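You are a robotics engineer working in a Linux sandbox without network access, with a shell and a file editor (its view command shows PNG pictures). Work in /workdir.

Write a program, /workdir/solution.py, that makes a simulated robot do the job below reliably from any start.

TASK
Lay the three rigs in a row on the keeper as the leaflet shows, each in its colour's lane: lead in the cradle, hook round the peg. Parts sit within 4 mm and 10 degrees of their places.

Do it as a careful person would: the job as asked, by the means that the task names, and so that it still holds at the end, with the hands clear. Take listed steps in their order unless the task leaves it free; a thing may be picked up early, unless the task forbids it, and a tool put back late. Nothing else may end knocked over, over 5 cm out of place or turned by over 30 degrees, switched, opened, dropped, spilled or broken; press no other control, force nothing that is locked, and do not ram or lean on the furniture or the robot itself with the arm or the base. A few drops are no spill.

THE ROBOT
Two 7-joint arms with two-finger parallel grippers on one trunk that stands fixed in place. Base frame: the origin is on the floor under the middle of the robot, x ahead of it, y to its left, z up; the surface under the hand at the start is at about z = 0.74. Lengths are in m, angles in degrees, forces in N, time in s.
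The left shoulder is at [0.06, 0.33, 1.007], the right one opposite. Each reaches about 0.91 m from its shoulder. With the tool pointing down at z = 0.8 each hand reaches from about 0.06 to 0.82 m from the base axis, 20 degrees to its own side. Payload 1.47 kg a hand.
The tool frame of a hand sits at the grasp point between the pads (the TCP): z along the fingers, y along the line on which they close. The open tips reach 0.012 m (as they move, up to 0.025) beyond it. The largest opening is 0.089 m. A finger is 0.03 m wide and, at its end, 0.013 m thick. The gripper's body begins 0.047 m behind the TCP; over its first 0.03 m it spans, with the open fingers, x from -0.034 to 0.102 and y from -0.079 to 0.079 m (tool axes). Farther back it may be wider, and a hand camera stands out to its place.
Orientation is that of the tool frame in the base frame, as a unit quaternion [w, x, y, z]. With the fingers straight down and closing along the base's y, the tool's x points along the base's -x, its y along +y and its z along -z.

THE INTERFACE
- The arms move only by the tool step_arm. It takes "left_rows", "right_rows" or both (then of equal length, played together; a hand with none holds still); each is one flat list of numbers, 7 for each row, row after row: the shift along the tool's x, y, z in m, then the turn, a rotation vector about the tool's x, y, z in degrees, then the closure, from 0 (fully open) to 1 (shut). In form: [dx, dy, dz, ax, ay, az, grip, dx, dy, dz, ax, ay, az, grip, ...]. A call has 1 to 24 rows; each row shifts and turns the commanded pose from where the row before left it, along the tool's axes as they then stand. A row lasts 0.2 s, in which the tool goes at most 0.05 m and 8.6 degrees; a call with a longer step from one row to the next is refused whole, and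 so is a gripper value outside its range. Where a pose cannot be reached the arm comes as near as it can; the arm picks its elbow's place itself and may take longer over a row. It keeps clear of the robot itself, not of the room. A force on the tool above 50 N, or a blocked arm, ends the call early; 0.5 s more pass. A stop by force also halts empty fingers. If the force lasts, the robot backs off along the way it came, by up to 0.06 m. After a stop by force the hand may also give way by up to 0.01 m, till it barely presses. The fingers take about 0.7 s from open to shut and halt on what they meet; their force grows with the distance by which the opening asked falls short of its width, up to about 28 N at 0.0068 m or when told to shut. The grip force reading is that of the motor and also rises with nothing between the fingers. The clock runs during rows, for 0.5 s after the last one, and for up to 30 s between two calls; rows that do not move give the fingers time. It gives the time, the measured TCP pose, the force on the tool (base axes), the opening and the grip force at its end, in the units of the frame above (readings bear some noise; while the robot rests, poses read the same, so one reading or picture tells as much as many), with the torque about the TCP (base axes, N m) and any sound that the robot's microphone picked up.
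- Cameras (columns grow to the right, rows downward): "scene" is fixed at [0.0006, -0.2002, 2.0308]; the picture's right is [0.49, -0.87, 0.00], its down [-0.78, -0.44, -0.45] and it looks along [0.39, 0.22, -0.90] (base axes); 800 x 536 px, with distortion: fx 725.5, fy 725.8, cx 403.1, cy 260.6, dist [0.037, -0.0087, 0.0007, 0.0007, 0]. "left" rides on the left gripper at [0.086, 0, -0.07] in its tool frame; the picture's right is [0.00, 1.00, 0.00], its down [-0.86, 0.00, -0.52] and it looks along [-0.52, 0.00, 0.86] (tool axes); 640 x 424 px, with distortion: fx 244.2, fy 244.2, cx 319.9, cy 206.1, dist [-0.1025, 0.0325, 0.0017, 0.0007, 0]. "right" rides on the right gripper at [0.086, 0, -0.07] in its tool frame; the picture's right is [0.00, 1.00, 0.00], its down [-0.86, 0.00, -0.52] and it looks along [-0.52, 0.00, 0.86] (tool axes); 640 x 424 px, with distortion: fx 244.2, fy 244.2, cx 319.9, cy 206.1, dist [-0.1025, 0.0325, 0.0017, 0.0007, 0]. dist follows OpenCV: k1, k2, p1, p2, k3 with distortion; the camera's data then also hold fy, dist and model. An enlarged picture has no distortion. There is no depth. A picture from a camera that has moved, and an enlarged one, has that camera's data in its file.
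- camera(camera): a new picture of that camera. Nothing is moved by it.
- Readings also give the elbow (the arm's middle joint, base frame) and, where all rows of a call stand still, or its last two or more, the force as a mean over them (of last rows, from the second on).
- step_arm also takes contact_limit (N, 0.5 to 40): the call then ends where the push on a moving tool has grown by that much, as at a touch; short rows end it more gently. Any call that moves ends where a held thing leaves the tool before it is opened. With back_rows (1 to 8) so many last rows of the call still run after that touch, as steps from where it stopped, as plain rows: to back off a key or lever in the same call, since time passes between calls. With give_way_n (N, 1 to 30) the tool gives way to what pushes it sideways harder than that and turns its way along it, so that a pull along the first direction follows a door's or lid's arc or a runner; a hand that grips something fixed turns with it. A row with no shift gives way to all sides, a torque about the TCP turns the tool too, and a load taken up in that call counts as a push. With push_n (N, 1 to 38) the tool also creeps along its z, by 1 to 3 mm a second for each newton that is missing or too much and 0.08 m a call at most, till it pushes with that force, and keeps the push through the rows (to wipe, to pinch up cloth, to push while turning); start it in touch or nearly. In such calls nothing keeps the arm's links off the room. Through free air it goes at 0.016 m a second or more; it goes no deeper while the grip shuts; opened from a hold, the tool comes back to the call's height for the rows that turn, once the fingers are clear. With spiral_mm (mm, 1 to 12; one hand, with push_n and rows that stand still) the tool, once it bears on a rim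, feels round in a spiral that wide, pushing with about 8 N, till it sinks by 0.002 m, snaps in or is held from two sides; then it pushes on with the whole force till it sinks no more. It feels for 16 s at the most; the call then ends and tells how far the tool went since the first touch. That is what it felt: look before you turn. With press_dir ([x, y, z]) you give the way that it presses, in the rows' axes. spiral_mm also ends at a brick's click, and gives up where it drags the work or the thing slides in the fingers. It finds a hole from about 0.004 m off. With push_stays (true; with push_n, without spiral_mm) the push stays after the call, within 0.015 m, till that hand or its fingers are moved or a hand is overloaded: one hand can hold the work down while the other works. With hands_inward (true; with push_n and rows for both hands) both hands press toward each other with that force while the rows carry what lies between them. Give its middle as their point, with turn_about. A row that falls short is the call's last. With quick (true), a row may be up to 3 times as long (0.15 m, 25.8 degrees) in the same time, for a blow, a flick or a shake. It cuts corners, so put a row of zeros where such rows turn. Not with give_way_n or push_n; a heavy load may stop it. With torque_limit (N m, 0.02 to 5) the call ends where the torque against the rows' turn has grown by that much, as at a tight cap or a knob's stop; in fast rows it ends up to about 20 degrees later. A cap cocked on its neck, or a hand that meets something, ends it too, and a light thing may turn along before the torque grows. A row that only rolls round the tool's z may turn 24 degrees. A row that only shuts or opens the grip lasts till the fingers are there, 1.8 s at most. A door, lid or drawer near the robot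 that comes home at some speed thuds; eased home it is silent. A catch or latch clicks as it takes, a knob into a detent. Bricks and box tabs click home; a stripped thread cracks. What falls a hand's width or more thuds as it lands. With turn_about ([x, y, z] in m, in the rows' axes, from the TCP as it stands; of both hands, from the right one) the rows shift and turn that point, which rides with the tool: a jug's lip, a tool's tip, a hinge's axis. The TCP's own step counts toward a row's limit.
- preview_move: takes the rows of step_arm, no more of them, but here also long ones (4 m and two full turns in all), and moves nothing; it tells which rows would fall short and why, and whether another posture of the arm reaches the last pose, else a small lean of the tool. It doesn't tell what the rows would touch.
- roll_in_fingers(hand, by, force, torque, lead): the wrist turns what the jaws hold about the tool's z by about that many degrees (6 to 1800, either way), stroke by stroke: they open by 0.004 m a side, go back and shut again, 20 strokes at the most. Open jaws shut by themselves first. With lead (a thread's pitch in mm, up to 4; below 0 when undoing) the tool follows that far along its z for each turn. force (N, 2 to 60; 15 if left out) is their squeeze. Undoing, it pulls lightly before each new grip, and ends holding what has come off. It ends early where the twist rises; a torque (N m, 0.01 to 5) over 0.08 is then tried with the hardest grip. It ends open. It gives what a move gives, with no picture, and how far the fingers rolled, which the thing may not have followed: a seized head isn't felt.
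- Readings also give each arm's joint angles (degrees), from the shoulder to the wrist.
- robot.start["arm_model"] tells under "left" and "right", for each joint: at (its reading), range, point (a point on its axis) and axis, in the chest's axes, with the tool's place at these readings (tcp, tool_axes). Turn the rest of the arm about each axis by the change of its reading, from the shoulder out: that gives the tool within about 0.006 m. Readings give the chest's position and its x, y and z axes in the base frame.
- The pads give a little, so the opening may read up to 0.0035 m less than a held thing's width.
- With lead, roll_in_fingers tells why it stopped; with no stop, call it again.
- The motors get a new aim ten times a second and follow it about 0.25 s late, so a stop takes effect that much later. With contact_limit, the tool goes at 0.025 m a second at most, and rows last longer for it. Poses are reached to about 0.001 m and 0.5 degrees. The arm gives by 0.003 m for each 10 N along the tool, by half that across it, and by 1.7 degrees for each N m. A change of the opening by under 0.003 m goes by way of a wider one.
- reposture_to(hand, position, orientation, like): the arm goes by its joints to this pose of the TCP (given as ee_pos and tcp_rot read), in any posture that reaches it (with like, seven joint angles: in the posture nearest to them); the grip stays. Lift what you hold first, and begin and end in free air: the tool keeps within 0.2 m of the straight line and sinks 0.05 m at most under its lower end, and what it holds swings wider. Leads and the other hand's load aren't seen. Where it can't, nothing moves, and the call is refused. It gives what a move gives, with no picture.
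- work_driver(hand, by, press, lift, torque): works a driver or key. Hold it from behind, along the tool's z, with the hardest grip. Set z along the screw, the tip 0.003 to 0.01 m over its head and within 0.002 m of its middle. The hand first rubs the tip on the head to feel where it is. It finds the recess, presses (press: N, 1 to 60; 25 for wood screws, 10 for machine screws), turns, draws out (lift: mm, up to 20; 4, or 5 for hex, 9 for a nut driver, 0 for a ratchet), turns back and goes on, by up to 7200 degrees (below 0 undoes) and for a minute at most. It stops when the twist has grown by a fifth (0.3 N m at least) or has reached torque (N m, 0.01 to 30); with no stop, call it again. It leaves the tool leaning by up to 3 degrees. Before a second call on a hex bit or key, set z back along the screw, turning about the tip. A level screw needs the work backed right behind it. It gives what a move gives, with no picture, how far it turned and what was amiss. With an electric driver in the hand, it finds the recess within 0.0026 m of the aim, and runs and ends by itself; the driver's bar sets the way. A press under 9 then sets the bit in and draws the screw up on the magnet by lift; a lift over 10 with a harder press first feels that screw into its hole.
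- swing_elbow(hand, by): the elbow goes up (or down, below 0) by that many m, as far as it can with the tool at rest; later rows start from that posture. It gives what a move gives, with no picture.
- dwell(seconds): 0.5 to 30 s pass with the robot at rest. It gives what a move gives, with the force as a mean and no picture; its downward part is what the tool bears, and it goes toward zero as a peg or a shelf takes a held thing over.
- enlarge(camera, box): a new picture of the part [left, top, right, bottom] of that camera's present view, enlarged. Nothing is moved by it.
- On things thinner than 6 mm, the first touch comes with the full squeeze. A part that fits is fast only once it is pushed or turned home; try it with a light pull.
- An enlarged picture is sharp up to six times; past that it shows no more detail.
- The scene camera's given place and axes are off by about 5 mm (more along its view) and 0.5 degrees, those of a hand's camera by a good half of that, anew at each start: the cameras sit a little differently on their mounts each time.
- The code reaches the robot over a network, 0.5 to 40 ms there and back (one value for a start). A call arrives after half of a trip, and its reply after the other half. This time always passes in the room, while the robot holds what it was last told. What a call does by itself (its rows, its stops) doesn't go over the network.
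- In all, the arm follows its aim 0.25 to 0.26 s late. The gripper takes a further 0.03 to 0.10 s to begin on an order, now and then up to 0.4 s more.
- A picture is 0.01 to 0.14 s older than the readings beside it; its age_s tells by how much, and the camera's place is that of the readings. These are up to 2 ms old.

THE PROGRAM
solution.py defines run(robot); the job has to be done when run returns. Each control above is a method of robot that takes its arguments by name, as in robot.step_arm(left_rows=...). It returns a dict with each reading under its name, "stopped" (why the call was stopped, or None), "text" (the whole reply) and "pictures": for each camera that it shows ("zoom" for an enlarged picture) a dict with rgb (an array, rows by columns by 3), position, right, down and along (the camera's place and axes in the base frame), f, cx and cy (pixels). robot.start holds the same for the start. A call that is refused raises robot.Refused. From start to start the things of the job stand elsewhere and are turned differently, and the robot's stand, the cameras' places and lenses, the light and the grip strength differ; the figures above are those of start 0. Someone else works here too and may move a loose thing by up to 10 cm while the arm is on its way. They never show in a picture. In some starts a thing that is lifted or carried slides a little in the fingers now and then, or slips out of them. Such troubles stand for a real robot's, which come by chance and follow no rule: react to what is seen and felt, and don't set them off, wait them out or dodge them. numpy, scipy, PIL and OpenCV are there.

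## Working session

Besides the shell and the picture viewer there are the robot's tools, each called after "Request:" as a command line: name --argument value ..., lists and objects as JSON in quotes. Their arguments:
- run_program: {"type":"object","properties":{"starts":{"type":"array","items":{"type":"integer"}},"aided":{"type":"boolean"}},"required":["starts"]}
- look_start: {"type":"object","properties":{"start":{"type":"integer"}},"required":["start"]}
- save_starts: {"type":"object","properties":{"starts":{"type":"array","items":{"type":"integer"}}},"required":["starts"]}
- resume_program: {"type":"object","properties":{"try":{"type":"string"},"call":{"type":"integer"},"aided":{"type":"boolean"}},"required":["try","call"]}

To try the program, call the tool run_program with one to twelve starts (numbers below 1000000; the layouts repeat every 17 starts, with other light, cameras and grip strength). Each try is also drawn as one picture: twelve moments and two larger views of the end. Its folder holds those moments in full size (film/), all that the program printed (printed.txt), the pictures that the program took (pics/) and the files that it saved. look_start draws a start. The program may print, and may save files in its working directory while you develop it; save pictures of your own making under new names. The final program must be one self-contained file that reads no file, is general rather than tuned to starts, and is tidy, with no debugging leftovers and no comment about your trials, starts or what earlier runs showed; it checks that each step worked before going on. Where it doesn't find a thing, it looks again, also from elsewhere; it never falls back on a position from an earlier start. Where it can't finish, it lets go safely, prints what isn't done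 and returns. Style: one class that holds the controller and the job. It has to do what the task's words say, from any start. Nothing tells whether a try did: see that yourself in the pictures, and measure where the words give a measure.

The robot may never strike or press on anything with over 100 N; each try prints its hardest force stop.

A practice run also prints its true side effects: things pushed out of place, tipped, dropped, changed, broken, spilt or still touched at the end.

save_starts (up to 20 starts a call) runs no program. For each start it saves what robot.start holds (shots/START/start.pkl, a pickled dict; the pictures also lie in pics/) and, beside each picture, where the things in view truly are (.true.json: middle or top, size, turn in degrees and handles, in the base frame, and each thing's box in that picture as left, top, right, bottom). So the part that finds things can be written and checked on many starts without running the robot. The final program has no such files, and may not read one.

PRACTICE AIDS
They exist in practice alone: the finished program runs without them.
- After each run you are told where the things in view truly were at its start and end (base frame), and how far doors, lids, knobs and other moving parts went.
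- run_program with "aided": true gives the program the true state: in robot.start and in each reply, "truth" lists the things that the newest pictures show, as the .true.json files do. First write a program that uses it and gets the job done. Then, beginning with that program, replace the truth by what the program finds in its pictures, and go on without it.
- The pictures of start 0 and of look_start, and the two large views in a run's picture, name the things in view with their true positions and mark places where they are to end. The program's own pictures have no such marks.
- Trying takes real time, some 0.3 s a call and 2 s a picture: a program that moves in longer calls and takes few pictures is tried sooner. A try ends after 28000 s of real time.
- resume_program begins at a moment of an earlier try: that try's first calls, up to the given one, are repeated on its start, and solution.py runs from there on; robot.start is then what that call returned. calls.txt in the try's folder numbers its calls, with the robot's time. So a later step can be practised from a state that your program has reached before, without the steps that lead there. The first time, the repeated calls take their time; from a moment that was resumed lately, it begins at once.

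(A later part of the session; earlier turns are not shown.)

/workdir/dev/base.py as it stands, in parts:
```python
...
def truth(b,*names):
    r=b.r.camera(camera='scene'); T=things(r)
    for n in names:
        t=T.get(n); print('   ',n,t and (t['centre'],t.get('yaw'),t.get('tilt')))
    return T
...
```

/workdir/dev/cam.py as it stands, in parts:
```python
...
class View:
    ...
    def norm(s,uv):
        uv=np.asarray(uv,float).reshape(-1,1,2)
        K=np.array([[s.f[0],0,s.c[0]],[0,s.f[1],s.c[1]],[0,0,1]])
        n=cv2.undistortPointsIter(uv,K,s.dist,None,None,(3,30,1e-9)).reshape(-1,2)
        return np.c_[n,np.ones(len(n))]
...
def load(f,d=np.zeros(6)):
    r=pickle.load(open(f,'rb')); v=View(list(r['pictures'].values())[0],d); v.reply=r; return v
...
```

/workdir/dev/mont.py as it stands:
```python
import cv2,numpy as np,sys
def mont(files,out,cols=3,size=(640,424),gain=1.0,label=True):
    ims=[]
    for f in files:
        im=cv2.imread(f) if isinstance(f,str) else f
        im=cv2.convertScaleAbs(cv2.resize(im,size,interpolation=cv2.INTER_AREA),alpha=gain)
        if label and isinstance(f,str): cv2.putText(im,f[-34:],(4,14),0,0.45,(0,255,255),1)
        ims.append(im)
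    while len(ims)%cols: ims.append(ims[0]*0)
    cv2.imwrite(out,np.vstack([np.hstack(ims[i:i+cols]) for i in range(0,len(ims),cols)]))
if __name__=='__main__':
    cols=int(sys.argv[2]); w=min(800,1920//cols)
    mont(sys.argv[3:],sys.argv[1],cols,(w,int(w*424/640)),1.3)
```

View /tmp/m.png

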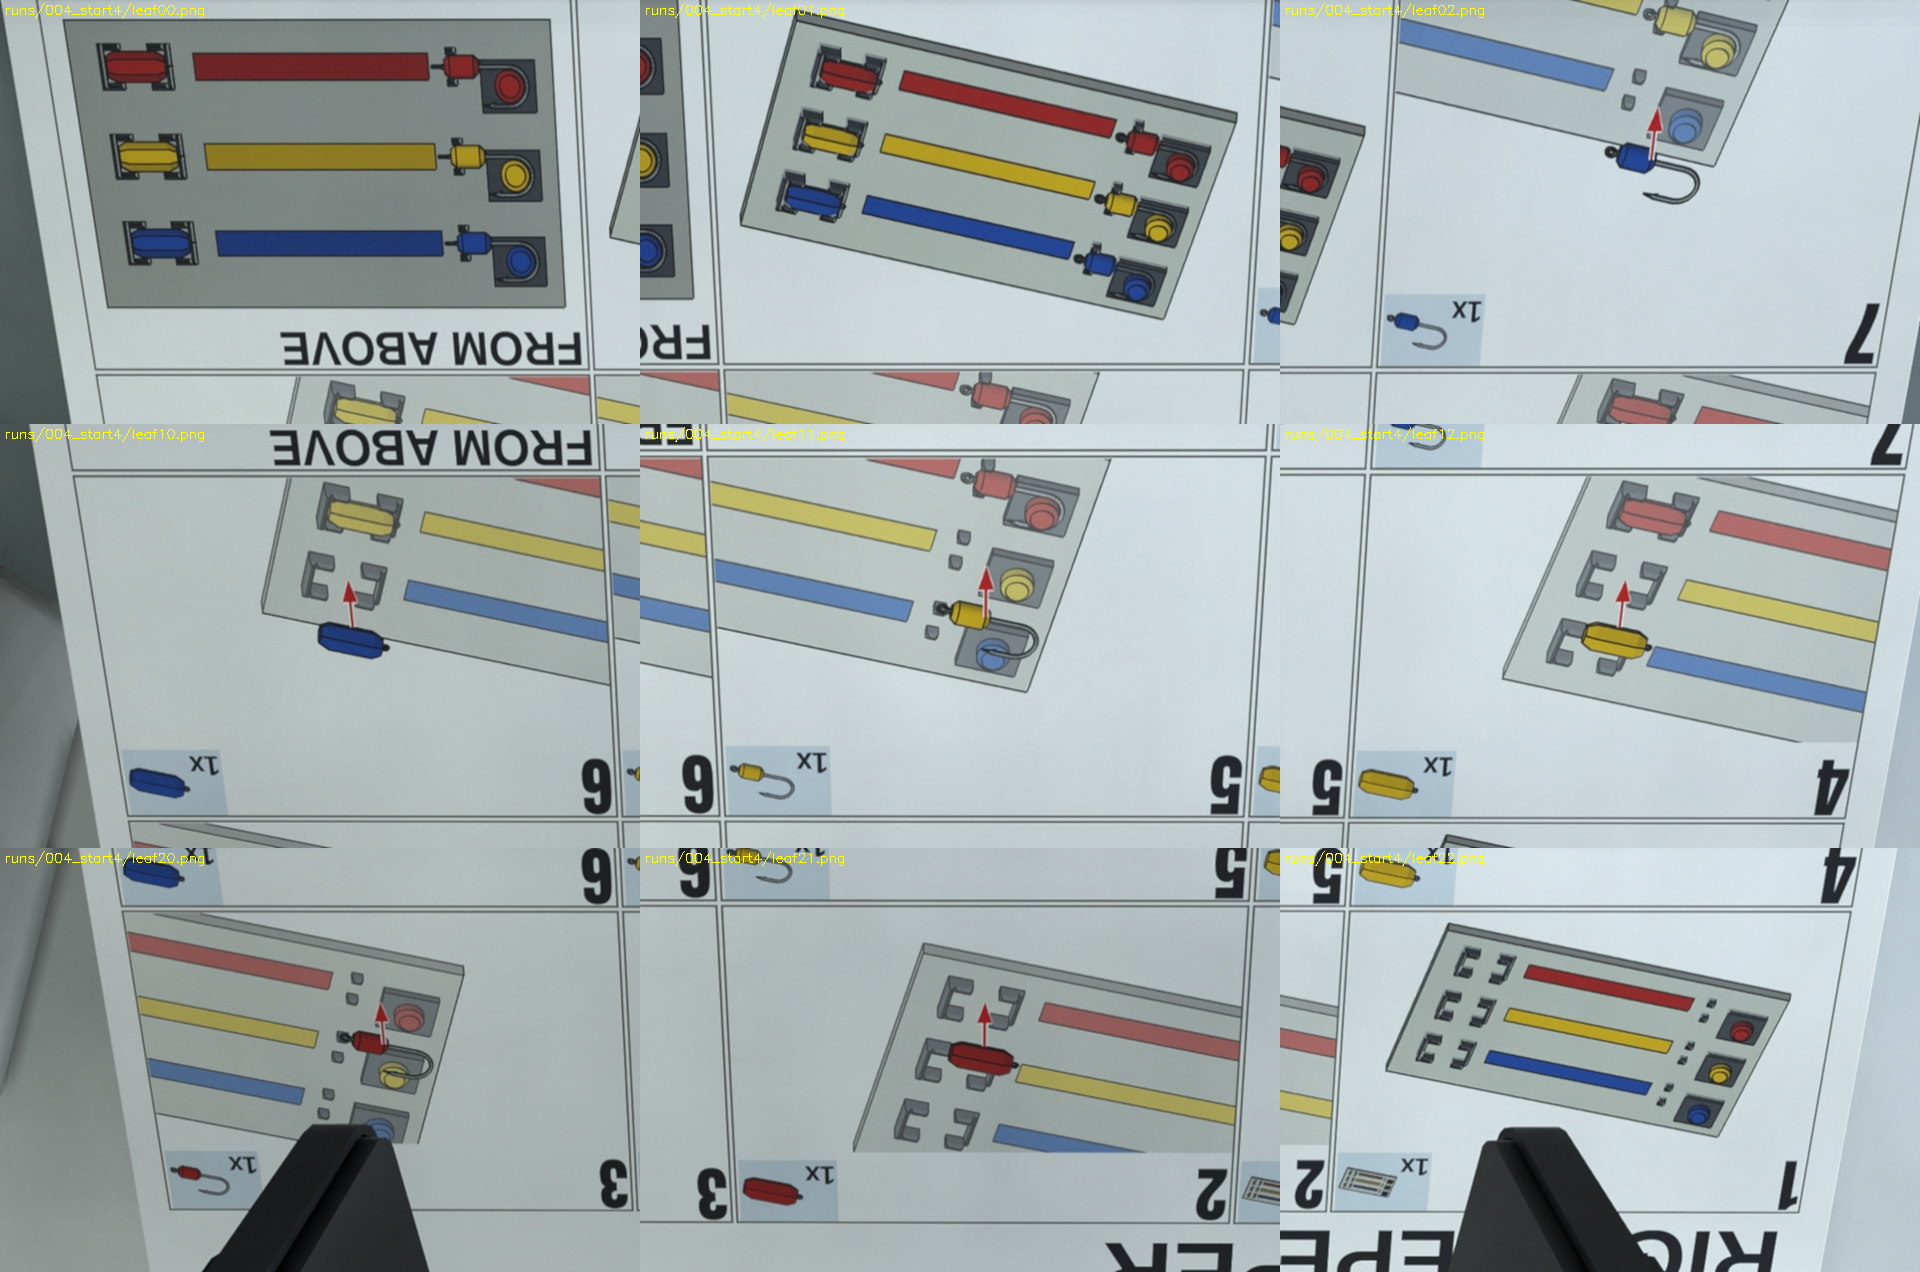

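View /tmp/m2.png

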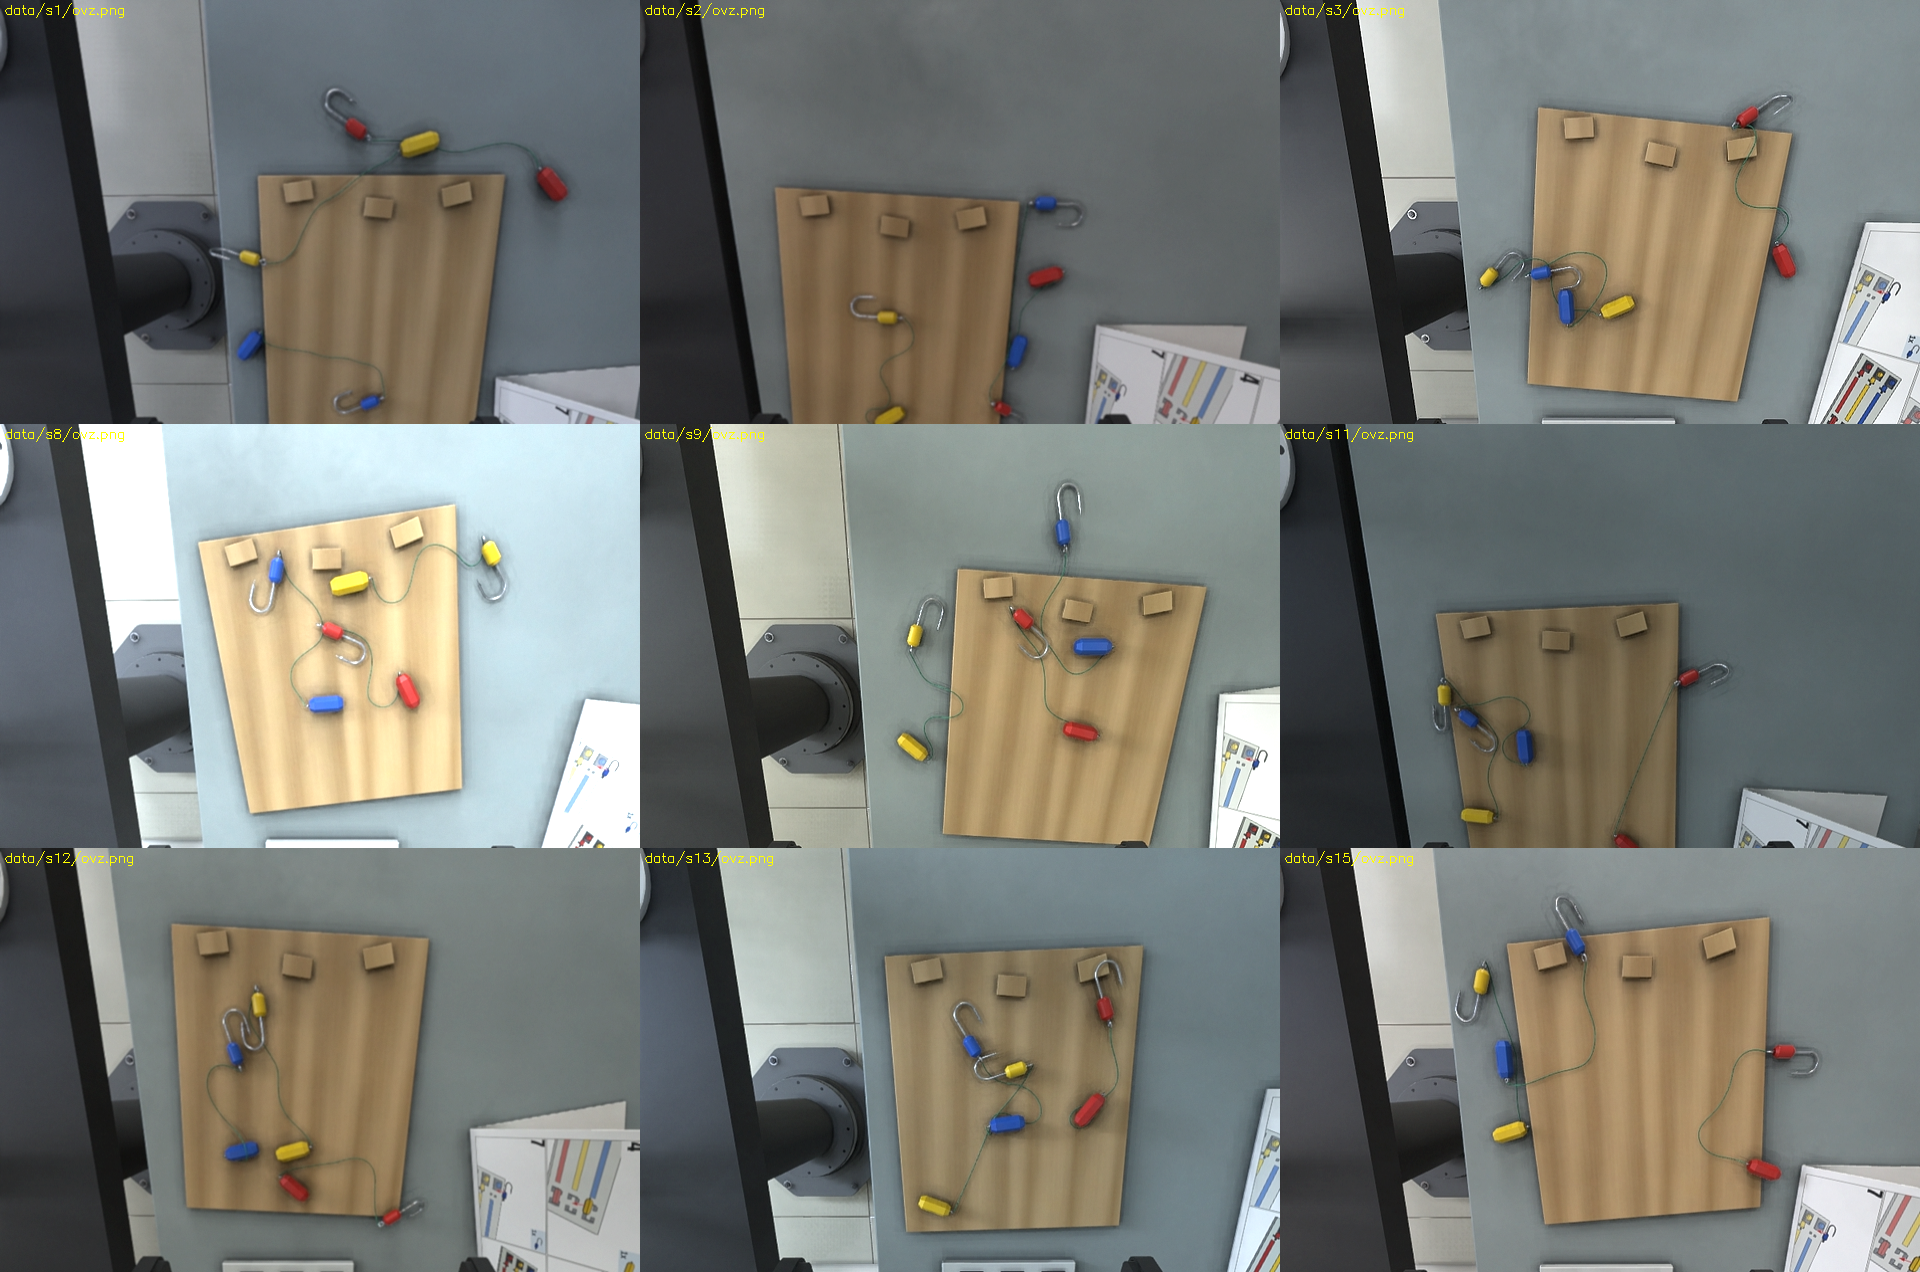

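```bash
cd /workdir; python3 -c "
import pickle,glob
for s in range(17):
    t=pickle.load(open(f'data/s{s}/truth.pkl','rb'))
    print(s,' | '.join(f\"{c[0]} L{t[c+' lead weight']['centre']} y{t[c+' lead weight']['yaw']:.0f} t{t[c+' lead weight']['tilt']} H{t[c+' beaded hook']['centre'][:2]} y{t[c+' beaded hook']['yaw']:.0f} t{t[c+' beaded hook']['tilt']}\" for c in ('red','yellow','blue') if c+' lead weight' in t and c+' beaded hook' in t).replace(', ',','),t['rig keeper']['centre'][:2])
"; grep -n lead runs/007_start2/printed.txt; python3 dev/mont.py /tmp/m.png 3 runs/003_start1/{hookz,leadz,pegz,cradlez}.png data/s0/{yellow_hook0,yellow_lead0}.png
```

```text
0 r L[0.601,0.083,0.757] y146 t0 H[0.518,0.141] y152 t13 | y L[0.532,0.302,0.748] y0 t0 H[0.383,0.306] y51 t13 | b L[0.456,0.037,0.757] y64 t0 H[0.408,0.132] y141 t13 [0.51, -0.28]
1 r L[0.713,0.177,0.748] y-44 t0 H[0.484,0.246] y-32 t14 | y L[0.558,0.215,0.749] y16 t4 H[0.352,0.096] y-16 t105 | b L[0.362,-0.012,0.748] y-128 t0 H[0.5,-0.087] y24 t14 [0.51, -0.33]
2 r L[0.558,0.07,0.748] y-164 t0 H[0.513,-0.115] y146 t18 | y L[0.357,-0.115,0.757] y31 t0 H[0.35,0.03] y-2 t14 | b L[0.525,-0.027,0.748] y74 t60 H[0.562,0.144] y179 t13 [0.36, -0.38]
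3 r L[0.668,0.096,0.748] y-60 t60 H[0.622,0.249] y-145 t54 | y L[0.467,0.038,0.757] y24 t0 H[0.328,0.077] y-132 t13 | b L[0.407,0.037,0.758] y93 t3 H[0.392,0.073] y-169 t13 [0.46, -0.28]
4 r L[0.555,-0.035,0.748] y16 t0 H[0.52,0.117] y-33 t9 | y L[0.349,0.251,0.748] y-8 t0 H[0.214,0.14] y173 t5 | b L[0.354,0.071,0.758] y-131 t4 H[0.303,0.165] y-94 t14 [0.36, -0.28]
5 r L[0.451,0.034,0.757] y177 t0 H[0.378,0.147] y139 t13 | y L[0.526,0.132,0.748] y-119 t0 H[0.349,0.243] y1 t13 | b L[0.354,0.017,0.758] y129 t8 H[0.287,0.153] y73 t13 [0.36, -0.33]
6 r L[0.559,0.136,0.748] y29 t0 H[0.6,0.003] y42 t14 | y L[0.285,0.093,0.758] y11 t1 H[0.269,0.207] y-86 t0 | b L[0.306,0.041,0.757] y-64 t0 H[0.385,0.104] y151 t11 [0.36, -0.28]
7 r L[0.596,0.085,0.757] y-20 t0 H[0.541,0.171] y-140 t13 | y L[0.439,0.095,0.757] y-145 t0 H[0.342,0.203] y134 t13 | b L[0.46,0.04,0.757] y-151 t0 H[0.464,0.178] y-36 t13 [0.51, -0.28]
8 r L[0.547,0.087,0.757] y-61 t0 H[0.467,0.138] y157 t13 | y L[0.479,0.2,0.757] y-168 t0 H[0.632,0.215] y125 t13 | b L[0.449,0.069,0.757] y4 t0 H[0.385,0.203] y77 t13 [0.46, -0.28]
9 r L[0.601,0.033,0.757] y166 t0 H[0.527,0.146] y140 t13 | y L[0.395,0.012,0.748] y139 t0 H[0.413,0.154] y-108 t13 | b L[0.607,0.132,0.757] y180 t0 H[0.57,0.263] y-77 t13 [0.51, -0.33]
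10 r L[0.616,-0.017,0.757] y-86 t0 H[0.416,0.01] y-45 t13 | y L[0.39,0.063,0.748] y22 t0 H[0.347,0.192] y122 t14 | b L[0.486,0.271,0.748] y-139 t0 H[0.656,0.255] y121 t9 [0.51, -0.28]
11 r L[0.479,-0.115,0.757] y-43 t0 H[0.567,0.1] y-155 t49 | y L[0.287,-0.073,0.757] y174 t0 H[0.25,0.07] y86 t34 | b L[0.352,0.016,0.757] y92 t0 H[0.289,0.038] y140 t13 [0.36, -0.33]
12 r L[0.418,-0.006,0.757] y-41 t0 H[0.562,-0.046] y-146 t38 | y L[0.422,0.039,0.757] y-164 t0 H[0.377,0.189] y96 t13 | b L[0.355,0.038,0.757] y14 t0 H[0.36,0.166] y-72 t13 [0.41, -0.28]
13 r L[0.6,0.086,0.758] y-127 t3 H[0.61,0.208] y-67 t0 | y L[0.415,-0.034,0.757] y159 t0 H[0.495,0.135] y17 t1 | b L[0.499,0.068,0.757] y8 t6 H[0.461,0.17] y-57 t13 [0.51, -0.28]
14 r L[0.706,-0.073,0.757] y99 t0 H[0.77,-0.038] y-97 t13 | y L[0.462,-0.081,0.757] y-85 t0 H[0.546,0.086] y20 t13 | b L[0.399,0.141,0.748] y-107 t0 H[0.502,0.235] y-58 t13 [0.56, -0.33]
15 r L[0.651,0.019,0.757] y-20 t0 H[0.676,0.145] y-180 t9 | y L[0.345,0.064,0.749] y-163 t2 H[0.31,0.218] y73 t13 | b L[0.342,0.144,0.748] y92 t120 H[0.427,0.276] y-58 t38 [0.46, -0.28]
16 r L[0.448,0.037,0.757] y-93 t0 H[0.381,0.148] y153 t11 | y L[0.503,0.062,0.753] y-27 t20 H[0.398,0.21] y120 t15 | b L[0.31,-0.012,0.757] y156 t0 H[0.261,0.09] y121 t13 [0.36, -0.33]
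19:    yellow lead weight ([0.357, -0.115, 0.757], 31.0, 0)
22:    yellow lead weight ([0.344, -0.121, 0.811], 173.0, 91)
25:    yellow lead weight ([0.363, -0.113, 0.81], -59.0, 90)
28:    yellow lead weight ([0.342, -0.483, 0.812], -105.0, 95)
29:    yellow lead weight ([0.366, -0.435, 0.812], 76.0, 85)
30:    yellow lead weight ([0.354, -0.432, 0.767], -95.0, 116)
31:    yellow lead weight ([0.354, -0.426, 0.76], -95.0, 120)
32:    yellow lead weight ([0.354, -0.426, 0.76], -95.0, 120)
34:    yellow lead weight ([0.354, -0.426, 0.76], -95.0, 120)
37:    yellow lead weight ([0.353, -0.425, 0.799], -95.0, 120)
41:    yellow lead weight ([0.354, -0.497, 0.77], -90.0, 120)
42:    yellow lead weight ([0.353, -0.498, 0.76], -88.0, 120)
48:    yellow lead weight ([0.353, -0.498, 0.76], -88.0, 120)
```

View /tmp/m.png

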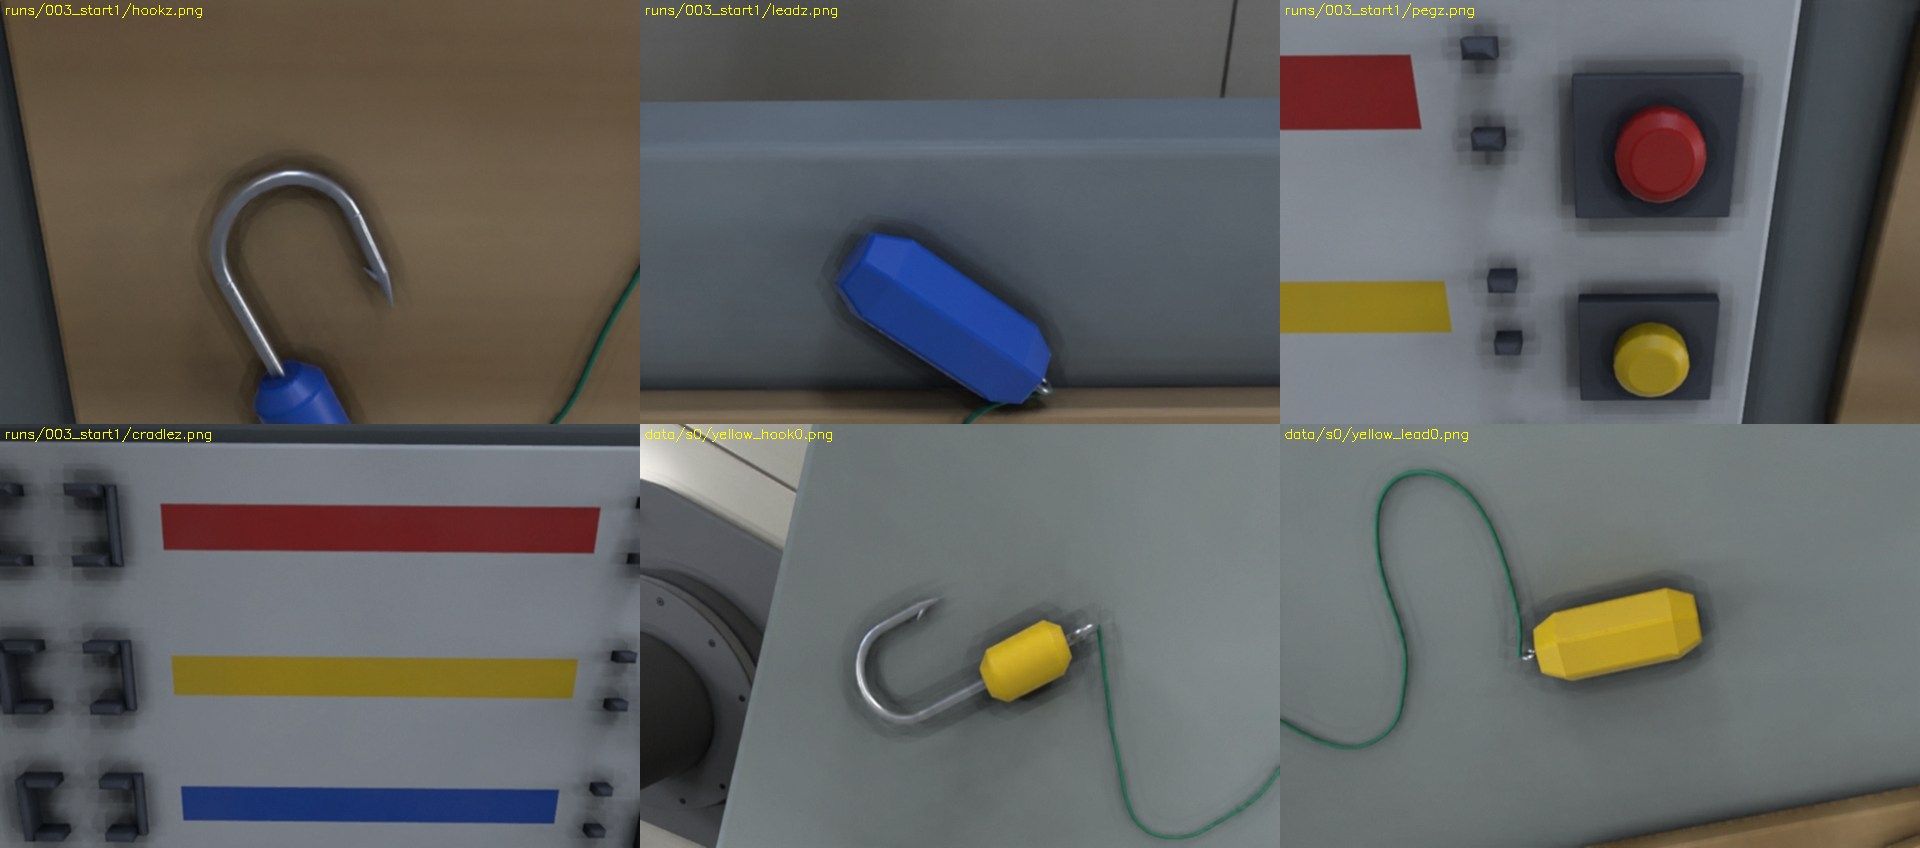

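```bash
cd /workdir; python3 /tmp/cal.py | tail -2; cp /tmp/cal.py dev/cal_old.py; sed -n '/^def run/,$p' data/s0/solution.py; cat data/s0/pics/$(ls data/s0/pics | grep zoom | grep json | head -1); python3 - <<'E'
import pickle
r=pickle.load(open('shots/0/start.pkl','rb'))
print({k:v for k,v in r['pictures']['right'].items() if k!='rgb'}); print(r.keys()); print(r['arm_model']['right'])
E
```

```text
[1.4888 3.5993 1.7191] [ 0.0085  0.3211 -0.267 ] [ 0.7524 -0.0059  0.0551  0.0077 -0.0804  0.0792  0.0021] 0.16257100117545548
[('k1', 228, 0.11), ('k2', 138, 0.11), ('k2z', 97, 0.15), ('k3', 228, 0.14), ('k3z', 30, 0.15), ('k4', 216, 0.27), ('k4z', 57, 0.15), ('k5', 114, 0.11), ('k5z', 36, 0.41), ('k6', 216, 0.19), ('k6z', 73, 0.75), ('k7', 228, 0.12)]
def run(robot):
    b=B(robot); T=things(robot.start)
    repost(b,'left',[0.30,0.52,1.08],tool(0))
    repost(b,'right',[0.42,-0.15,1.10],tool(90))
    b.move('right',[0.45,0.05,1.12],tool(90,15)); say(b,'right')
    b.snap('right','ov'); T.update(things(pickle.load(open('ov.pkl','rb'))))
    b.snap('right','ovz',[130,0,510,252])
    b.move('right',[0.45,-0.2,1.10],tool(90,15)); say(b,'right')
    b.snap('right','ov2'); T.update(things(pickle.load(open('ov2.pkl','rb'))))
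    pickle.dump(T,open('truth.pkl','wb'))
    K=np.array(T['rig keeper']['centre'])
    for i,(dy,yaw,z) in enumerate([(0.05,90,0.88),(0.05,0,0.88),(0.03,-90,0.88)]):
        b.move('right',[K[0],K[1]+dy,z],tool(yaw)); say(b,'right'); b.snap('right',f'k{i}')
    b.move('right',[0.42,-0.15,0.95],tool(20))
    items=[(n,np.array(t['centre'])) for n,t in T.items() if 'hook' in n or 'lead' in n]
    for h in ('right','left'):
        for n,c in items:
            near=np.linalg.norm(c[:2]-SH['right'])<0.66
            if near!=(h=='right'): continue
            hd=heading(h,c); nm=n.split()[0]+'_'+('hook' if 'hook' in n else 'lead')
            for j,a in enumerate((80,-80)):
                R=tool(hd+a); p=c+[0,0,0.095]-0.02*R[:,0]
                b.move(h,p,R); b.snap(h,f'{nm}{j}',zbox(b,h,c,0.05))
        if h=='right':
            b.move(h,b.cmd[h][0]+[0,0,0.1],b.cmd[h][1]); b.move(h,[0.35,-0.28,1.0],tool(0))
            b.move('left',[0.42,0.28,0.95],tool(0))
{"position": [0.4503, 0.1174, 1.2127], "right": [1.0, 0.0047, -0.005], "down": [0.0059, -0.9601, 0.2796], "along": [-0.0034, -0.2796, -0.9601], "f": 376.0, "cx": 320.6, "cy": 347.8, "age_s": 0.051}{'position': array([ 0.2983, -0.0792,  1.1264]), 'right': array([-0.0011,  1.    , -0.    ]), 'down': array([0.8568, 0.0009, 0.5158]), 'along': array([ 5.158e-01,  6.000e-04, -8.568e-01]), 'f': 244.2, 'cx': 319.9, 'cy': 206.1, 'fy': 244.2, 'dist': array([-0.1025,  0.0325,  0.0017,  0.0007,  0.    ]), 'model': 'radial', 'age_s': 0.022}
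dict_keys(['stopped', 'text', 'clock', 'left_ee_pos', 'left_tcp_rot', 'left_contact_force', 'left_ft_torque', 'left_width', 'left_finger_force', 'left_joint angles', 'left_elbow', 'right_ee_pos', 'right_tcp_rot', 'right_contact_force', 'right_ft_torque', 'right_width', 'right_finger_force', 'right_joint angles', 'right_elbow', 'chest position', 'chest axes', 'pictures', 'arm_model'])
{'at': [42.92, -13.62, -4.52, 116.43, -1.09, 77.14, -141.26], 'range': [[-175.0, 175.0], [-116.0, 118.0], [-175.0, 175.0], [-3.0, 181.0], [-175.0, 175.0], [-95.0, 178.0], [-175.0, 175.0]], 'point': [[0.06, -0.33, 0.0], [0.06, -0.33, 0.0], [0.0095, -0.377, 0.2848], [0.0495, -0.3454, 0.2971], [0.3243, -0.1267, 0.2965], [0.3243, -0.1267, 0.2965], [0.3835, -0.0791, 0.1995]], 'axis': [[0.0, 0.0, 1.0], [-0.681, 0.7323, 0.0], [-0.1725, -0.1604, 0.9719], [-0.6227, 0.7822, 0.0186], [0.7602, 0.6104, -0.2224], [-0.6261, 0.7797, 0.0], [0.0001, 0.0001, -1.0]], 'slides': [False, False, False, False, False, False, False], 'tcp': [0.3835, -0.0791, 0.0497], 'tool_axes': [[-1.0, -0.0004, -0.0001], [-0.0004, 1.0, 0.0001], [0.0001, 0.0001, -1.0]]}
```

```bash
cd /workdir; cat > dev/p1_vision.py <<'E'
"""Lay three fishing rigs on their keeper: each lead in its cradle, each hook round its peg.

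A pose is [x, y, z, yaw, pitch, roll] in metres and degrees. A hook's frame sits in the middle of
its bead with x toward the bend, a lead's in its middle with x toward the eye. A hand's frame sits
between the finger tips with x toward its camera and z up the fingers. The keeper's frame sits on
the middle of the yellow stripe with x toward the blue lane and y toward the pegs.
"""
from types import SimpleNamespace

import cv2
import numpy as np
from scipy.ndimage import map_coordinates
from scipy.optimize import least_squares
from scipy.spatial.transform import Rotation

LANES = {"red": -0.055, "yellow": 0.0, "blue": 0.055}
STRIPE = np.array([0.0077, 0.0798])     # half width and half length
PEG = np.array([0.0115, 0.1360])        # from the middle of its stripe
KEEPER_TOP = 0.752
PART_LEVEL = 0.754                      # about where the middle of a lying part is


def lathe(profile, sides):
    """Corner points of a body round the x axis, from (x, radius) pairs."""
    turn = np.arange(sides) * 2 * np.pi / sides
    return np.array([[x, r * np.cos(a), r * np.sin(a)] for x, r in profile for a in turn])


def hook_wire(bend=0.0364, radius=0.0123, point=0.020):
    """Points along the middle of the hook's wire, and its direction at each."""
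    arc = np.radians(np.arange(0, 181, 15))
    line = np.array([[x, 0, 0] for x in np.arange(0.015, bend - 0.001, 0.003)]
                    + [[bend + radius * np.sin(a), radius * (np.cos(a) - 1), 0] for a in arc]
                    + [[x, -2 * radius, 0] for x in np.arange(bend - 0.003, point, -0.003)])
    return line, unit(np.gradient(line, axis=0))


def unit(vectors):
    return vectors / np.maximum(np.linalg.norm(vectors, axis=-1, keepdims=True), 1e-12)


BODY = {"hook": lathe([(-0.010, 0.004), (-0.007, 0.007), (0.007, 0.007), (0.010, 0.004)], 24),
        "lead": lathe([(-0.020, 0.0055), (-0.013, 0.0092), (0.013, 0.0092), (0.020, 0.0055)], 6)}
AREA = {"hook": 240e-6, "lead": 620e-6}  # of the coloured body's outline
WIRE, WIRE_RUN = hook_wire()
COMPASS = np.array([[np.cos(a), np.sin(a)] for a in np.arange(32) * np.pi / 16])


# ---------------------------------------------------------------- geometry

def wrap(angle):
    return (angle + 180.0) % 360.0 - 180.0


def axes(pose):
    return Rotation.from_euler("ZYX", np.asarray(pose)[..., 3:], degrees=True).as_matrix()


def place(pose, points):
    """Points of a pose's frame, in the base frame."""
    return np.asarray(points) @ axes(pose).T + pose[:3]


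def local(pose, points):
    """Points of the base frame, in a pose's frame."""
    return (np.asarray(points) - pose[:3]) @ axes(pose)


def pose_of(position, rotation):
    return np.r_[position, Rotation.from_matrix(rotation).as_euler("ZYX", degrees=True)]


def compose(pose, inner):
    return pose_of(place(pose, inner[:3]), axes(pose) @ axes(inner))


def relative(pose, other):
    return pose_of(local(pose, other[:3]), axes(pose).T @ axes(other))


# ---------------------------------------------------------------- pictures

def make_view(picture, mount):
    """An enlarged (distortion-free) picture with its camera and its colour masks."""
    given = Rotation.from_matrix(np.array([picture["right"], picture["down"], picture["along"]]).T)
    view = SimpleNamespace(rgb=picture["rgb"], f=picture["f"], ridges=None,
                           centre=np.array([picture["cx"], picture["cy"]]),
                           given=(np.array(picture["position"]), given.as_matrix()))
    red, green, blue = cv2.split(np.log(cv2.GaussianBlur(view.rgb, (0, 0), 0.8) + np.float32(8)))
    warm, cool = red - green, green - blue
    view.masks = {"red": (warm > 0.55) & (cool < 0.5),
                  "yellow": (cool > 0.62) & (warm < 0.45) & (warm > -0.2),
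                  "blue": (cool < -0.33) & (warm < -0.15),
                  "braid": (warm < -0.35) & (cool > 0.0)}
    view.ignored = {colour: np.zeros(warm.shape, np.uint8) for colour in LANES}
    return remount(view, mount)


def remount(view, mount):
    """Correct a view's camera by the mount's error: a shift and a small turn in camera axes."""
    position, rotation = view.given
    view.position = position + rotation @ mount[:3]
    view.rotation = rotation @ Rotation.from_rotvec(mount[3:]).as_matrix()
    return view


def depth(view, points):
    return np.maximum((np.asarray(points) - view.position) @ view.rotation[:, 2], 1e-3)


def project(view, points):
    sideways = (np.asarray(points) - view.position) @ view.rotation[:, :2]
    return sideways / depth(view, points)[..., None] * view.f + view.centre


def rays(view, pixels):
    flat = (np.asarray(pixels, float) - view.centre) / view.f
    return unit(flat @ view.rotation[:, :2].T + view.rotation[:, 2])


def on_level(view, pixels, z):
    ray = rays(view, pixels)
    return view.position + ray * (z - view.position[2]) / np.minimum(ray[..., 2:], -1e-3)


def sample(image, pixels, outside=0):
    return map_coordinates(image, [pixels[..., 1], pixels[..., 0]], order=1, cval=outside)


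def disc(radius):
    size = 2 * max(1, int(round(radius))) + 1
    return cv2.getStructuringElement(cv2.MORPH_ELLIPSE, (size, size))


def silhouette(view, points):
    mask = np.zeros(view.rgb.shape[:2], np.uint8)
    corners = np.clip(project(view, points), -5000, 5000).round().astype(np.int32)
    return cv2.fillConvexPoly(mask, cv2.convexHull(corners), 1)


def contours(mask):
    found, _ = cv2.findContours(mask.astype(np.uint8), cv2.RETR_EXTERNAL, cv2.CHAIN_APPROX_NONE)
    return [c[:, 0] for c in found if len(c) >= 12]


def off_border(view, pixels, margin=2):
    size = np.array(view.rgb.shape[1::-1])
    return ((pixels >= margin) & (pixels < size - margin)).all(-1)


# ---------------------------------------------------------------- the keeper

def spot_keeper(view):
    """The keeper's rough pose from its three stripes, or None."""
    stripes = {colour: [] for colour in LANES}
    for colour in LANES:
        for contour in contours(view.masks[colour]):
            flat = on_level(view, contour, KEEPER_TOP)[:, :2].astype(np.float32)
            middle, size, _ = cv2.minAreaRect(flat)
            if abs(max(size) - 2 * STRIPE[1]) < 0.02 and abs(min(size) - 2 * STRIPE[0]) < 0.008:
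                stripes[colour].append(np.array(middle))
    for red in stripes["red"]:
        for blue in stripes["blue"]:
            across = blue - red
            between = any(np.linalg.norm(y - (red + blue) / 2) < 0.012 for y in stripes["yellow"])
            if between and abs(np.linalg.norm(across) - 2 * LANES["blue"]) < 0.012:
                yaw = np.degrees(np.arctan2(across[1], across[0]))
                return np.r_[(red + blue) / 2, KEEPER_TOP, yaw, 0, 0]
    return None


def fit_keeper(views, keeper, keeper_known):
    """Fit the camera's mount error and the keeper's pose to the stripes' edges.

    Returns both, and the median misfit in metres.
    """
    def outside(view, pixels, pose, lane):
        flat = local(pose, on_level(view, pixels, pose[2]))[:, :2] - [lane, 0]
        return (np.abs(flat) - STRIPE).max(1)

    def misfits(x, edges):
        pose = keeper + np.r_[x[6:9], np.degrees(x[9]), 0, 0]
        return np.concatenate([outside(remount(view, x[:6]), pixels, pose, lane)
                               - x[10] * depth(view, pose[:3]) / view.f
                               for view, pixels, lane in edges])

    spread = np.r_[[0.003] * 3, [0.006] * 3, [0.02, 0.02, 0.001, 0.05], 1.0]
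    spread[6:10] *= 1e-3 if keeper_known else 1.0
    x = np.zeros(11)
    for gate in (0.012, 0.002):
        edges = []
        for view in views:
            for colour, lane in LANES.items():
                pixels = np.vstack(contours(view.masks[colour]) + [np.zeros((0, 2))])[::4]
                pixels = pixels[off_border(view, pixels)]
                edges.append((view, pixels[np.abs(misfits(x, [(view, pixels, lane)])) < gate], lane))
        if sum(len(pixels) for _, pixels, _ in edges) < 150:
            return np.zeros(6), keeper, np.inf
        x = least_squares(lambda x: np.r_[misfits(x, edges) / 0.001, x / spread / 2], x,
                          loss="cauchy", f_scale=gate * 200, x_scale=spread).x
    return x[:6], keeper + np.r_[x[6:9], np.degrees(x[9]), 0, 0], np.median(np.abs(misfits(x, edges)))


def ignore_keeper(view, keeper):
    """Mark the keeper's stripes and pegs, so that they are not taken for parts."""
    margin = 0.001 + 0.006 * depth(view, keeper[:3])
    corners = np.array([[x, y, 0] for x in (-1, 1) for y in (-1, 1)]) * np.r_[STRIPE + margin, 0]
    peg = np.array([np.r_[PEG + (0.010 + margin) * way, z] for way in COMPASS for z in (0.005, 0.015)])
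    for colour, lane in LANES.items():
        for points in (corners, peg):
            points = place(keeper, points + [lane, 0, 0])
            if depth(view, points).min() > 0.02:
                view.ignored[colour] |= silhouette(view, points)


# ---------------------------------------------------------------- the parts

def body_mask(view, colour, scale):
    """A colour's pixels off the keeper's markings, with the gaps under braid and wire closed."""
    mask = (view.masks[colour] & (view.ignored[colour] == 0)).astype(np.uint8)
    mask = cv2.morphologyEx(mask, cv2.MORPH_OPEN, disc(0.0006 * scale))
    return cv2.morphologyEx(mask, cv2.MORPH_CLOSE, disc(0.0018 * scale))


def blobs(view, colour, near):
    """Compact patches of a colour, each with its ray, place and true area if it lies flat."""
    found = []
    for contour in contours(body_mask(view, colour, view.f / depth(view, near))):
        middle, size, angle = cv2.minAreaRect(contour)
        if max(size) < 4 * min(size) and off_border(view, contour).all():
            ray, spot = rays(view, middle), on_level(view, middle, PART_LEVEL)
            area = cv2.contourArea(contour) + len(contour) / 2
            area *= (depth(view, spot) / view.f) ** 2 * (ray @ view.rotation[:, 2])
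            found.append(SimpleNamespace(origin=view.position, ray=ray, spot=spot, area=area))
    return found


def triangulate(sightings):
    """The point nearest to the blobs' rays, and how far the worst ray passes from it."""
    across = [np.eye(3) - np.outer(s.ray, s.ray) for s in sightings]
    point = np.linalg.lstsq(sum(across), sum(a @ s.origin for a, s in zip(across, sightings)),
                            rcond=None)[0]
    return point, max(np.linalg.norm(a @ (point - s.origin)) for a, s in zip(across, sightings))


def extents(view, colour, region, scale):
    """How far a colour reaches within a region in each compass direction, in pixels.

    Also tells for each direction whether that end is in plain view.
    """
    pixels = np.vstack(contours(body_mask(view, colour, scale) & region) + [np.zeros((0, 2), int)])
    if len(pixels) == 0:
        return None
    ends = pixels[(pixels @ COMPASS.T).argmax(0)]
    unknown = cv2.dilate(view.ignored[colour] | (1 - region), disc(3))
    plain = off_border(view, ends) & (unknown[ends[:, 1], ends[:, 0]] == 0)
    return (ends * COMPASS).sum(1) + 0.5, plain


def extent_misfit(view, seen, points, scale):
    """Seen less modelled extents in metres; a hidden end only counts where it sticks out."""
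    reach, plain = seen
    misfit = (reach - (project(view, points) @ COMPASS.T).max(-2)) / scale
    return np.where(plain, misfit, np.maximum(misfit, 0))


RIDGE_SCALE = 2500.0    # pixels per metre in the ridge maps
RIDGE_TURNS = 12


def ridge_maps(view, scale):
    """For each direction, how much each spot looks like the middle of a bare wire."""
    zoom = RIDGE_SCALE / scale
    smooth = cv2.GaussianBlur(np.log(view.rgb + np.float32(20)), (0, 0), max(0.7, 0.6 / zoom))
    coloured = np.any(list(view.masks.values()), axis=0).astype(np.float32)
    image, coloured = (cv2.resize(m, None, fx=zoom, fy=zoom) for m in (smooth, coloured))
    gx, gy = (cv2.Sobel(image, cv2.CV_32F, dx, 1 - dx, scale=1 / 8) for dx in (1, 0))
    grid = np.mgrid[-9:10, -9:10].astype(np.float32)
    maps = []
    for angle in np.arange(RIDGE_TURNS) * np.pi / RIDGE_TURNS:
        c, s = np.float32(np.cos(angle)), np.float32(np.sin(angle))
        edge = np.linalg.norm(gy * c - gx * s, axis=2) - np.linalg.norm(gx * c + gy * s, axis=2)
        edge = np.maximum(edge, 0) / (np.maximum(edge, 0) + 0.05)
        along, across = grid[1] * c + grid[0] * s, grid[0] * c - grid[1] * s

        def band(offset, width):
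            kernel = np.exp(-0.5 * ((along / 3.5) ** 2 + ((across - offset) / width) ** 2))
            return cv2.filter2D(edge, -1, kernel / kernel.sum())

        maps.append(np.minimum(band(2.3, 1.0), band(-2.3, 1.0)) - (band(7, 1.0) + band(-7, 1.0)) / 4)
    return SimpleNamespace(maps=np.array(maps) * (1 - coloured), zoom=zoom)


def ridge_strength(view, pixels, runs):
    """The ridge maps at these pixels, for wire running in these picture directions."""
    turn = np.round(np.arctan2(runs[..., 1], runs[..., 0]) / np.pi * RIDGE_TURNS) % RIDGE_TURNS
    at = (pixels + 0.5) * view.ridges.zoom - 0.5
    turn = np.broadcast_to(turn, at.shape[:-1])
    return map_coordinates(view.ridges.maps, [turn, at[..., 1], at[..., 0]], order=1)


def trace_wire(view, pose, scale, span):
    """Where the wire is seen beside its modelled points: pixels, normals and weights."""
    pixels = project(view, place(pose, WIRE))
    runs = unit(project(view, place(pose, WIRE + 0.001 * WIRE_RUN)) - pixels)
    normals = runs @ [[0, 1], [-1, 0]]
    offsets = np.linspace(-span, span, 41) * scale
    profile = ridge_strength(view, pixels[:, None] + offsets[:, None] * normals[:, None], runs[:, None])
    peak = profile.max(1)
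    top = np.maximum(profile - 0.7 * peak[:, None], 0) + 1e-9
    pixels = pixels + (top @ offsets / top.sum(1))[:, None] * normals
    return pixels, normals, np.clip(peak / 0.2, 0, 1)


def search_turn(views, colour, kind, middle, regions):
    """The best of many orientations for a part with this middle."""
    rolls = np.arange(-165, 181, 15) if kind == "hook" else (0, 30)
    poses = np.array([[*middle, yaw, pitch, roll] for yaw in range(0, 360, 5)
                      for pitch in range(-32, 33, 8) for roll in rolls], float)
    turned = axes(poses).transpose(0, 2, 1)
    cost = 0.1 * (poses[:, 4] / 30) ** 2
    each = len(rolls) if kind == "hook" else 1
    for view, region in zip(views, regions):
        scale = view.f / depth(view, middle)
        seen = extents(view, colour, region, scale)
        if seen is not None:
            misfit = extent_misfit(view, seen, BODY[kind] @ turned[::each] + middle, scale)
            shift = misfit @ COMPASS * 2 / len(COMPASS)
            cost += np.repeat(np.abs(misfit - shift @ COMPASS.T).mean(1), each) / 0.002
        if kind == "hook":
            pixels = project(view, WIRE @ turned + middle)
            runs = project(view, (WIRE + 0.001 * WIRE_RUN) @ turned + middle) - pixels
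            cost -= np.minimum(ridge_strength(view, pixels, runs), 0.3).mean(1) / 0.1
    return poses[cost.argmin()]


def fit_part(views, colour, kind, pose, spread):
    """Refine a part's pose, which is known to about spread, on its outline and its wire.

    Returns the pose with the outline's misfit in metres and the share of wire that was seen.
    """
    prior = pose
    scales = [view.f / depth(view, pose[:3]) for view in views]
    for view, scale in zip(views, scales):
        if kind == "hook" and view.ridges is None:
            view.ridges = ridge_maps(view, scale)

    def misfits(pose):
        body, wire = place(pose, BODY[kind]), place(pose, WIRE)
        return (np.concatenate([extent_misfit(view, seen, body, scale)
                                for view, seen, scale in zip(views, outlines, scales)]),
                np.array([((project(view, wire) - pixels) * normals).sum(1) * weights / scale
                          for view, (pixels, normals, weights), scale in zip(views, traces, scales)]))

    def residuals(pose):
        outline, wire = misfits(pose)
        return np.r_[outline / 0.0005, wire.ravel() / 0.0004, (pose - prior) / spread]

    for span in (0.005, 0.003, 0.002):
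        outlines = [extents(view, colour, cv2.dilate(silhouette(view, place(pose, BODY[kind])),
                                                     disc(span * scale)), scale)
                    for view, scale in zip(views, scales)]
        if any(seen is None for seen in outlines):
            return SimpleNamespace(pose=pose, misfit=np.inf, wire=0.0)
        traces = [trace_wire(view, pose, scale, span) for view, scale in zip(views, scales)
                  if kind == "hook"]
        pose = least_squares(residuals, pose, loss="soft_l1", x_scale=[0.001] * 3 + [2] * 3).x
    outline, wire = misfits(pose)
    plain = np.concatenate([seen[1] for seen in outlines])
    shares = [np.mean(weights * (np.abs(off) < 0.001)) for (_, _, weights), off in zip(traces, wire)]
    return SimpleNamespace(pose=pose, wire=min(shares, default=1.0),
                           misfit=np.abs(outline[plain]).mean() if plain.mean() > 0.25 else np.inf)


def find_part(views, colour, kind, near):
    """A part's pose from close views with no knowledge of how it is turned, or None."""
    sightings = []
    for view in views:
        def oddness(blob):
            return abs(np.log(blob.area / AREA[kind])) + np.linalg.norm((blob.spot - near)[:2]) / 0.06
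        blob = min(blobs(view, colour, near), key=oddness, default=None)
        if blob is None or oddness(blob) > 1.6:
            return None
        sightings.append(blob)
    middle = triangulate(sightings)[0] if len(views) > 1 else \
        on_level(views[0], project(views[0], sightings[0].spot), near[2])
    regions = []
    for view in views:
        scale = view.f / depth(view, middle)
        radius = (np.linalg.norm(BODY[kind], axis=1).max() + 0.004) * scale
        regions.append(cv2.circle(np.zeros(view.rgb.shape[:2], np.uint8),
                                  tuple(int(v) for v in np.clip(project(view, middle), -5000, 5000)),
                                  int(radius), 1, -1))
        if kind == "hook" and view.ridges is None:
            view.ridges = ridge_maps(view, scale)
    pose = search_turn(views, colour, kind, middle, regions)
    return fit_part(views, colour, kind, pose, np.array([0.01, 0.01, 0.004, 30, 15, 30]))
E
cat > dev/t1.py <<'E'
import sys,pickle,time; sys.path.insert(0,'dev')
from p1_vision import *
np.set_printoptions(precision=4,suppress=True,linewidth=170)
def pic(f): 
    r=pickle.load(open(f,'rb')); return list(r['pictures'].values())[0]
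def undist(p):
    if 'dist' not in p: return p
    K=np.array([[p['f'],0,p['cx']],[0,p['fy'],p['cy']],[0,0,1]]); K2=K.copy(); K2[1,1]=p['f']
    q=dict(p); q['rgb']=cv2.undistort(p['rgb'],K,np.array(p['dist']),None,K2); return q
def draw(v,kind,pose):
    im=v.rgb[...,::-1].copy()
    cv2.polylines(im,[cv2.convexHull(project(v,place(pose,BODY[kind])).round().astype(np.int32))],True,(255,0,255),1)
    if kind=='hook':
        for u in project(v,place(pose,WIRE)): cv2.circle(im,tuple(int(x) for x in u.round()),2,(0,255,0),-1)
    else: cv2.circle(im,tuple(int(x) for x in project(v,place(pose,[0.023,0,0]))),8,(0,255,0),1)
    return im
if __name__=='__main__':
  M={}
  for s in range(17):
    T=pickle.load(open(f'data/s{s}/truth.pkl','rb'))
    v=make_view(undist(pic(f'data/s{s}/ov2.pkl')),np.zeros(6)); k=spot_keeper(v)
    V=[make_view(undist(pic(f'data/s{s}/k{i}.pkl')),np.zeros(6)) for i in range(3)]+[v]
    t=time.time(); m,k2,e=fit_keeper(V,k,False); M[s]=m
    print(s,(k2[:3]-T['rig keeper']['centre'])*1000,k2[3].round(2),m[:3]*1000,np.degrees(m[3:]).round(2),round(e*1000,2),round(time.time()-t,2))
  pickle.dump(M,open('/tmp/M.pkl','wb'))
E
python3 dev/t1.py
```

```text
0 [-5.4797 -0.211  -1.0712] 0.83 [ 0.4098  1.6313 -4.3925] [-0.49  0.2  -1.08] 0.3 0.39
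1 [-6.9666  1.1303 -3.1096] -0.19 [ 1.1272 -1.6965  0.0206] [-0.3   0.17  0.31] 0.36 0.51
2 [-14.199    6.718   -0.7278] -0.09 [-2.2504 -4.7242 -4.0781] [-0.24  0.41 -0.08] 0.29 0.59
3 [-6.2922 -0.4425 -5.9042] -0.22 [-0.2327 -3.4988  3.3461] [-0.18  0.09  0.05] 0.29 0.45
4 [-6.9114 -0.7038 -1.4506] -0.63 [3.1408 2.4809 2.4198] [-0.35 -0.13  0.38] 0.31 0.57
5 [-7.2472 -1.1167 -0.623 ] 0.12 [-0.3578 -0.5238  7.1709] [-0.03  0.27 -0.2 ] 0.2 0.51
6 [-7.5241 -0.2506 -1.3428] -0.25 [1.5907 1.3165 2.7939] [-0.12 -0.1   0.28] 0.26 0.46
7 [-7.4711  0.8361 -0.5487] 0.2 [-1.5059 -1.2895 -1.6429] [-0.24  0.24 -0.36] 0.37 0.44
8 [-6.9377 -0.841  -4.7893] -0.43 [-1.8688 -3.2214  2.0085] [-0.25 -0.25  0.34] 0.32 0.52
9 [-7.9664  0.3601 -1.3401] 0.08 [0.5904 0.0663 0.7655] [-0.11  0.2  -0.1 ] 0.26 0.49
10 [-7.5244  0.0635 -1.175 ] 0.15 [-1.1418 -2.9191 -6.2525] [-0.38  0.13 -0.14] 0.32 0.38
11 [-6.2319 -0.8696 -4.0075] 0.2 [-2.3371 -1.8133  1.083 ] [0.03 0.04 0.13] 0.3 0.39
12 [-8.0804 -0.5416 -5.8353] -0.25 [ 0.6112 -1.7771 -3.2686] [-0.33  0.49  0.05] 0.25 0.51
13 [-7.3649  0.8023 -6.7982] -0.4 [-0.6182 -1.6333  4.9289] [-0.5  -0.33  0.64] 0.34 0.49
14 [-7.3527 -0.1241 -1.2893] 0.04 [ 0.691   1.4186 -1.4503] [-0.5  -0.4   0.17] 0.3 0.47
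15 [-7.4335  0.0713 -1.2179] -0.01 [ 3.4249 -2.1127 -0.3421] [-0.29  0.05  0.24] 0.26 0.32
16 [-6.9917  0.6538 -0.9187] 0.13 [-1.948  -2.8495 -0.0793] [-0.23  0.1   0.08] 0.3 0.43
```

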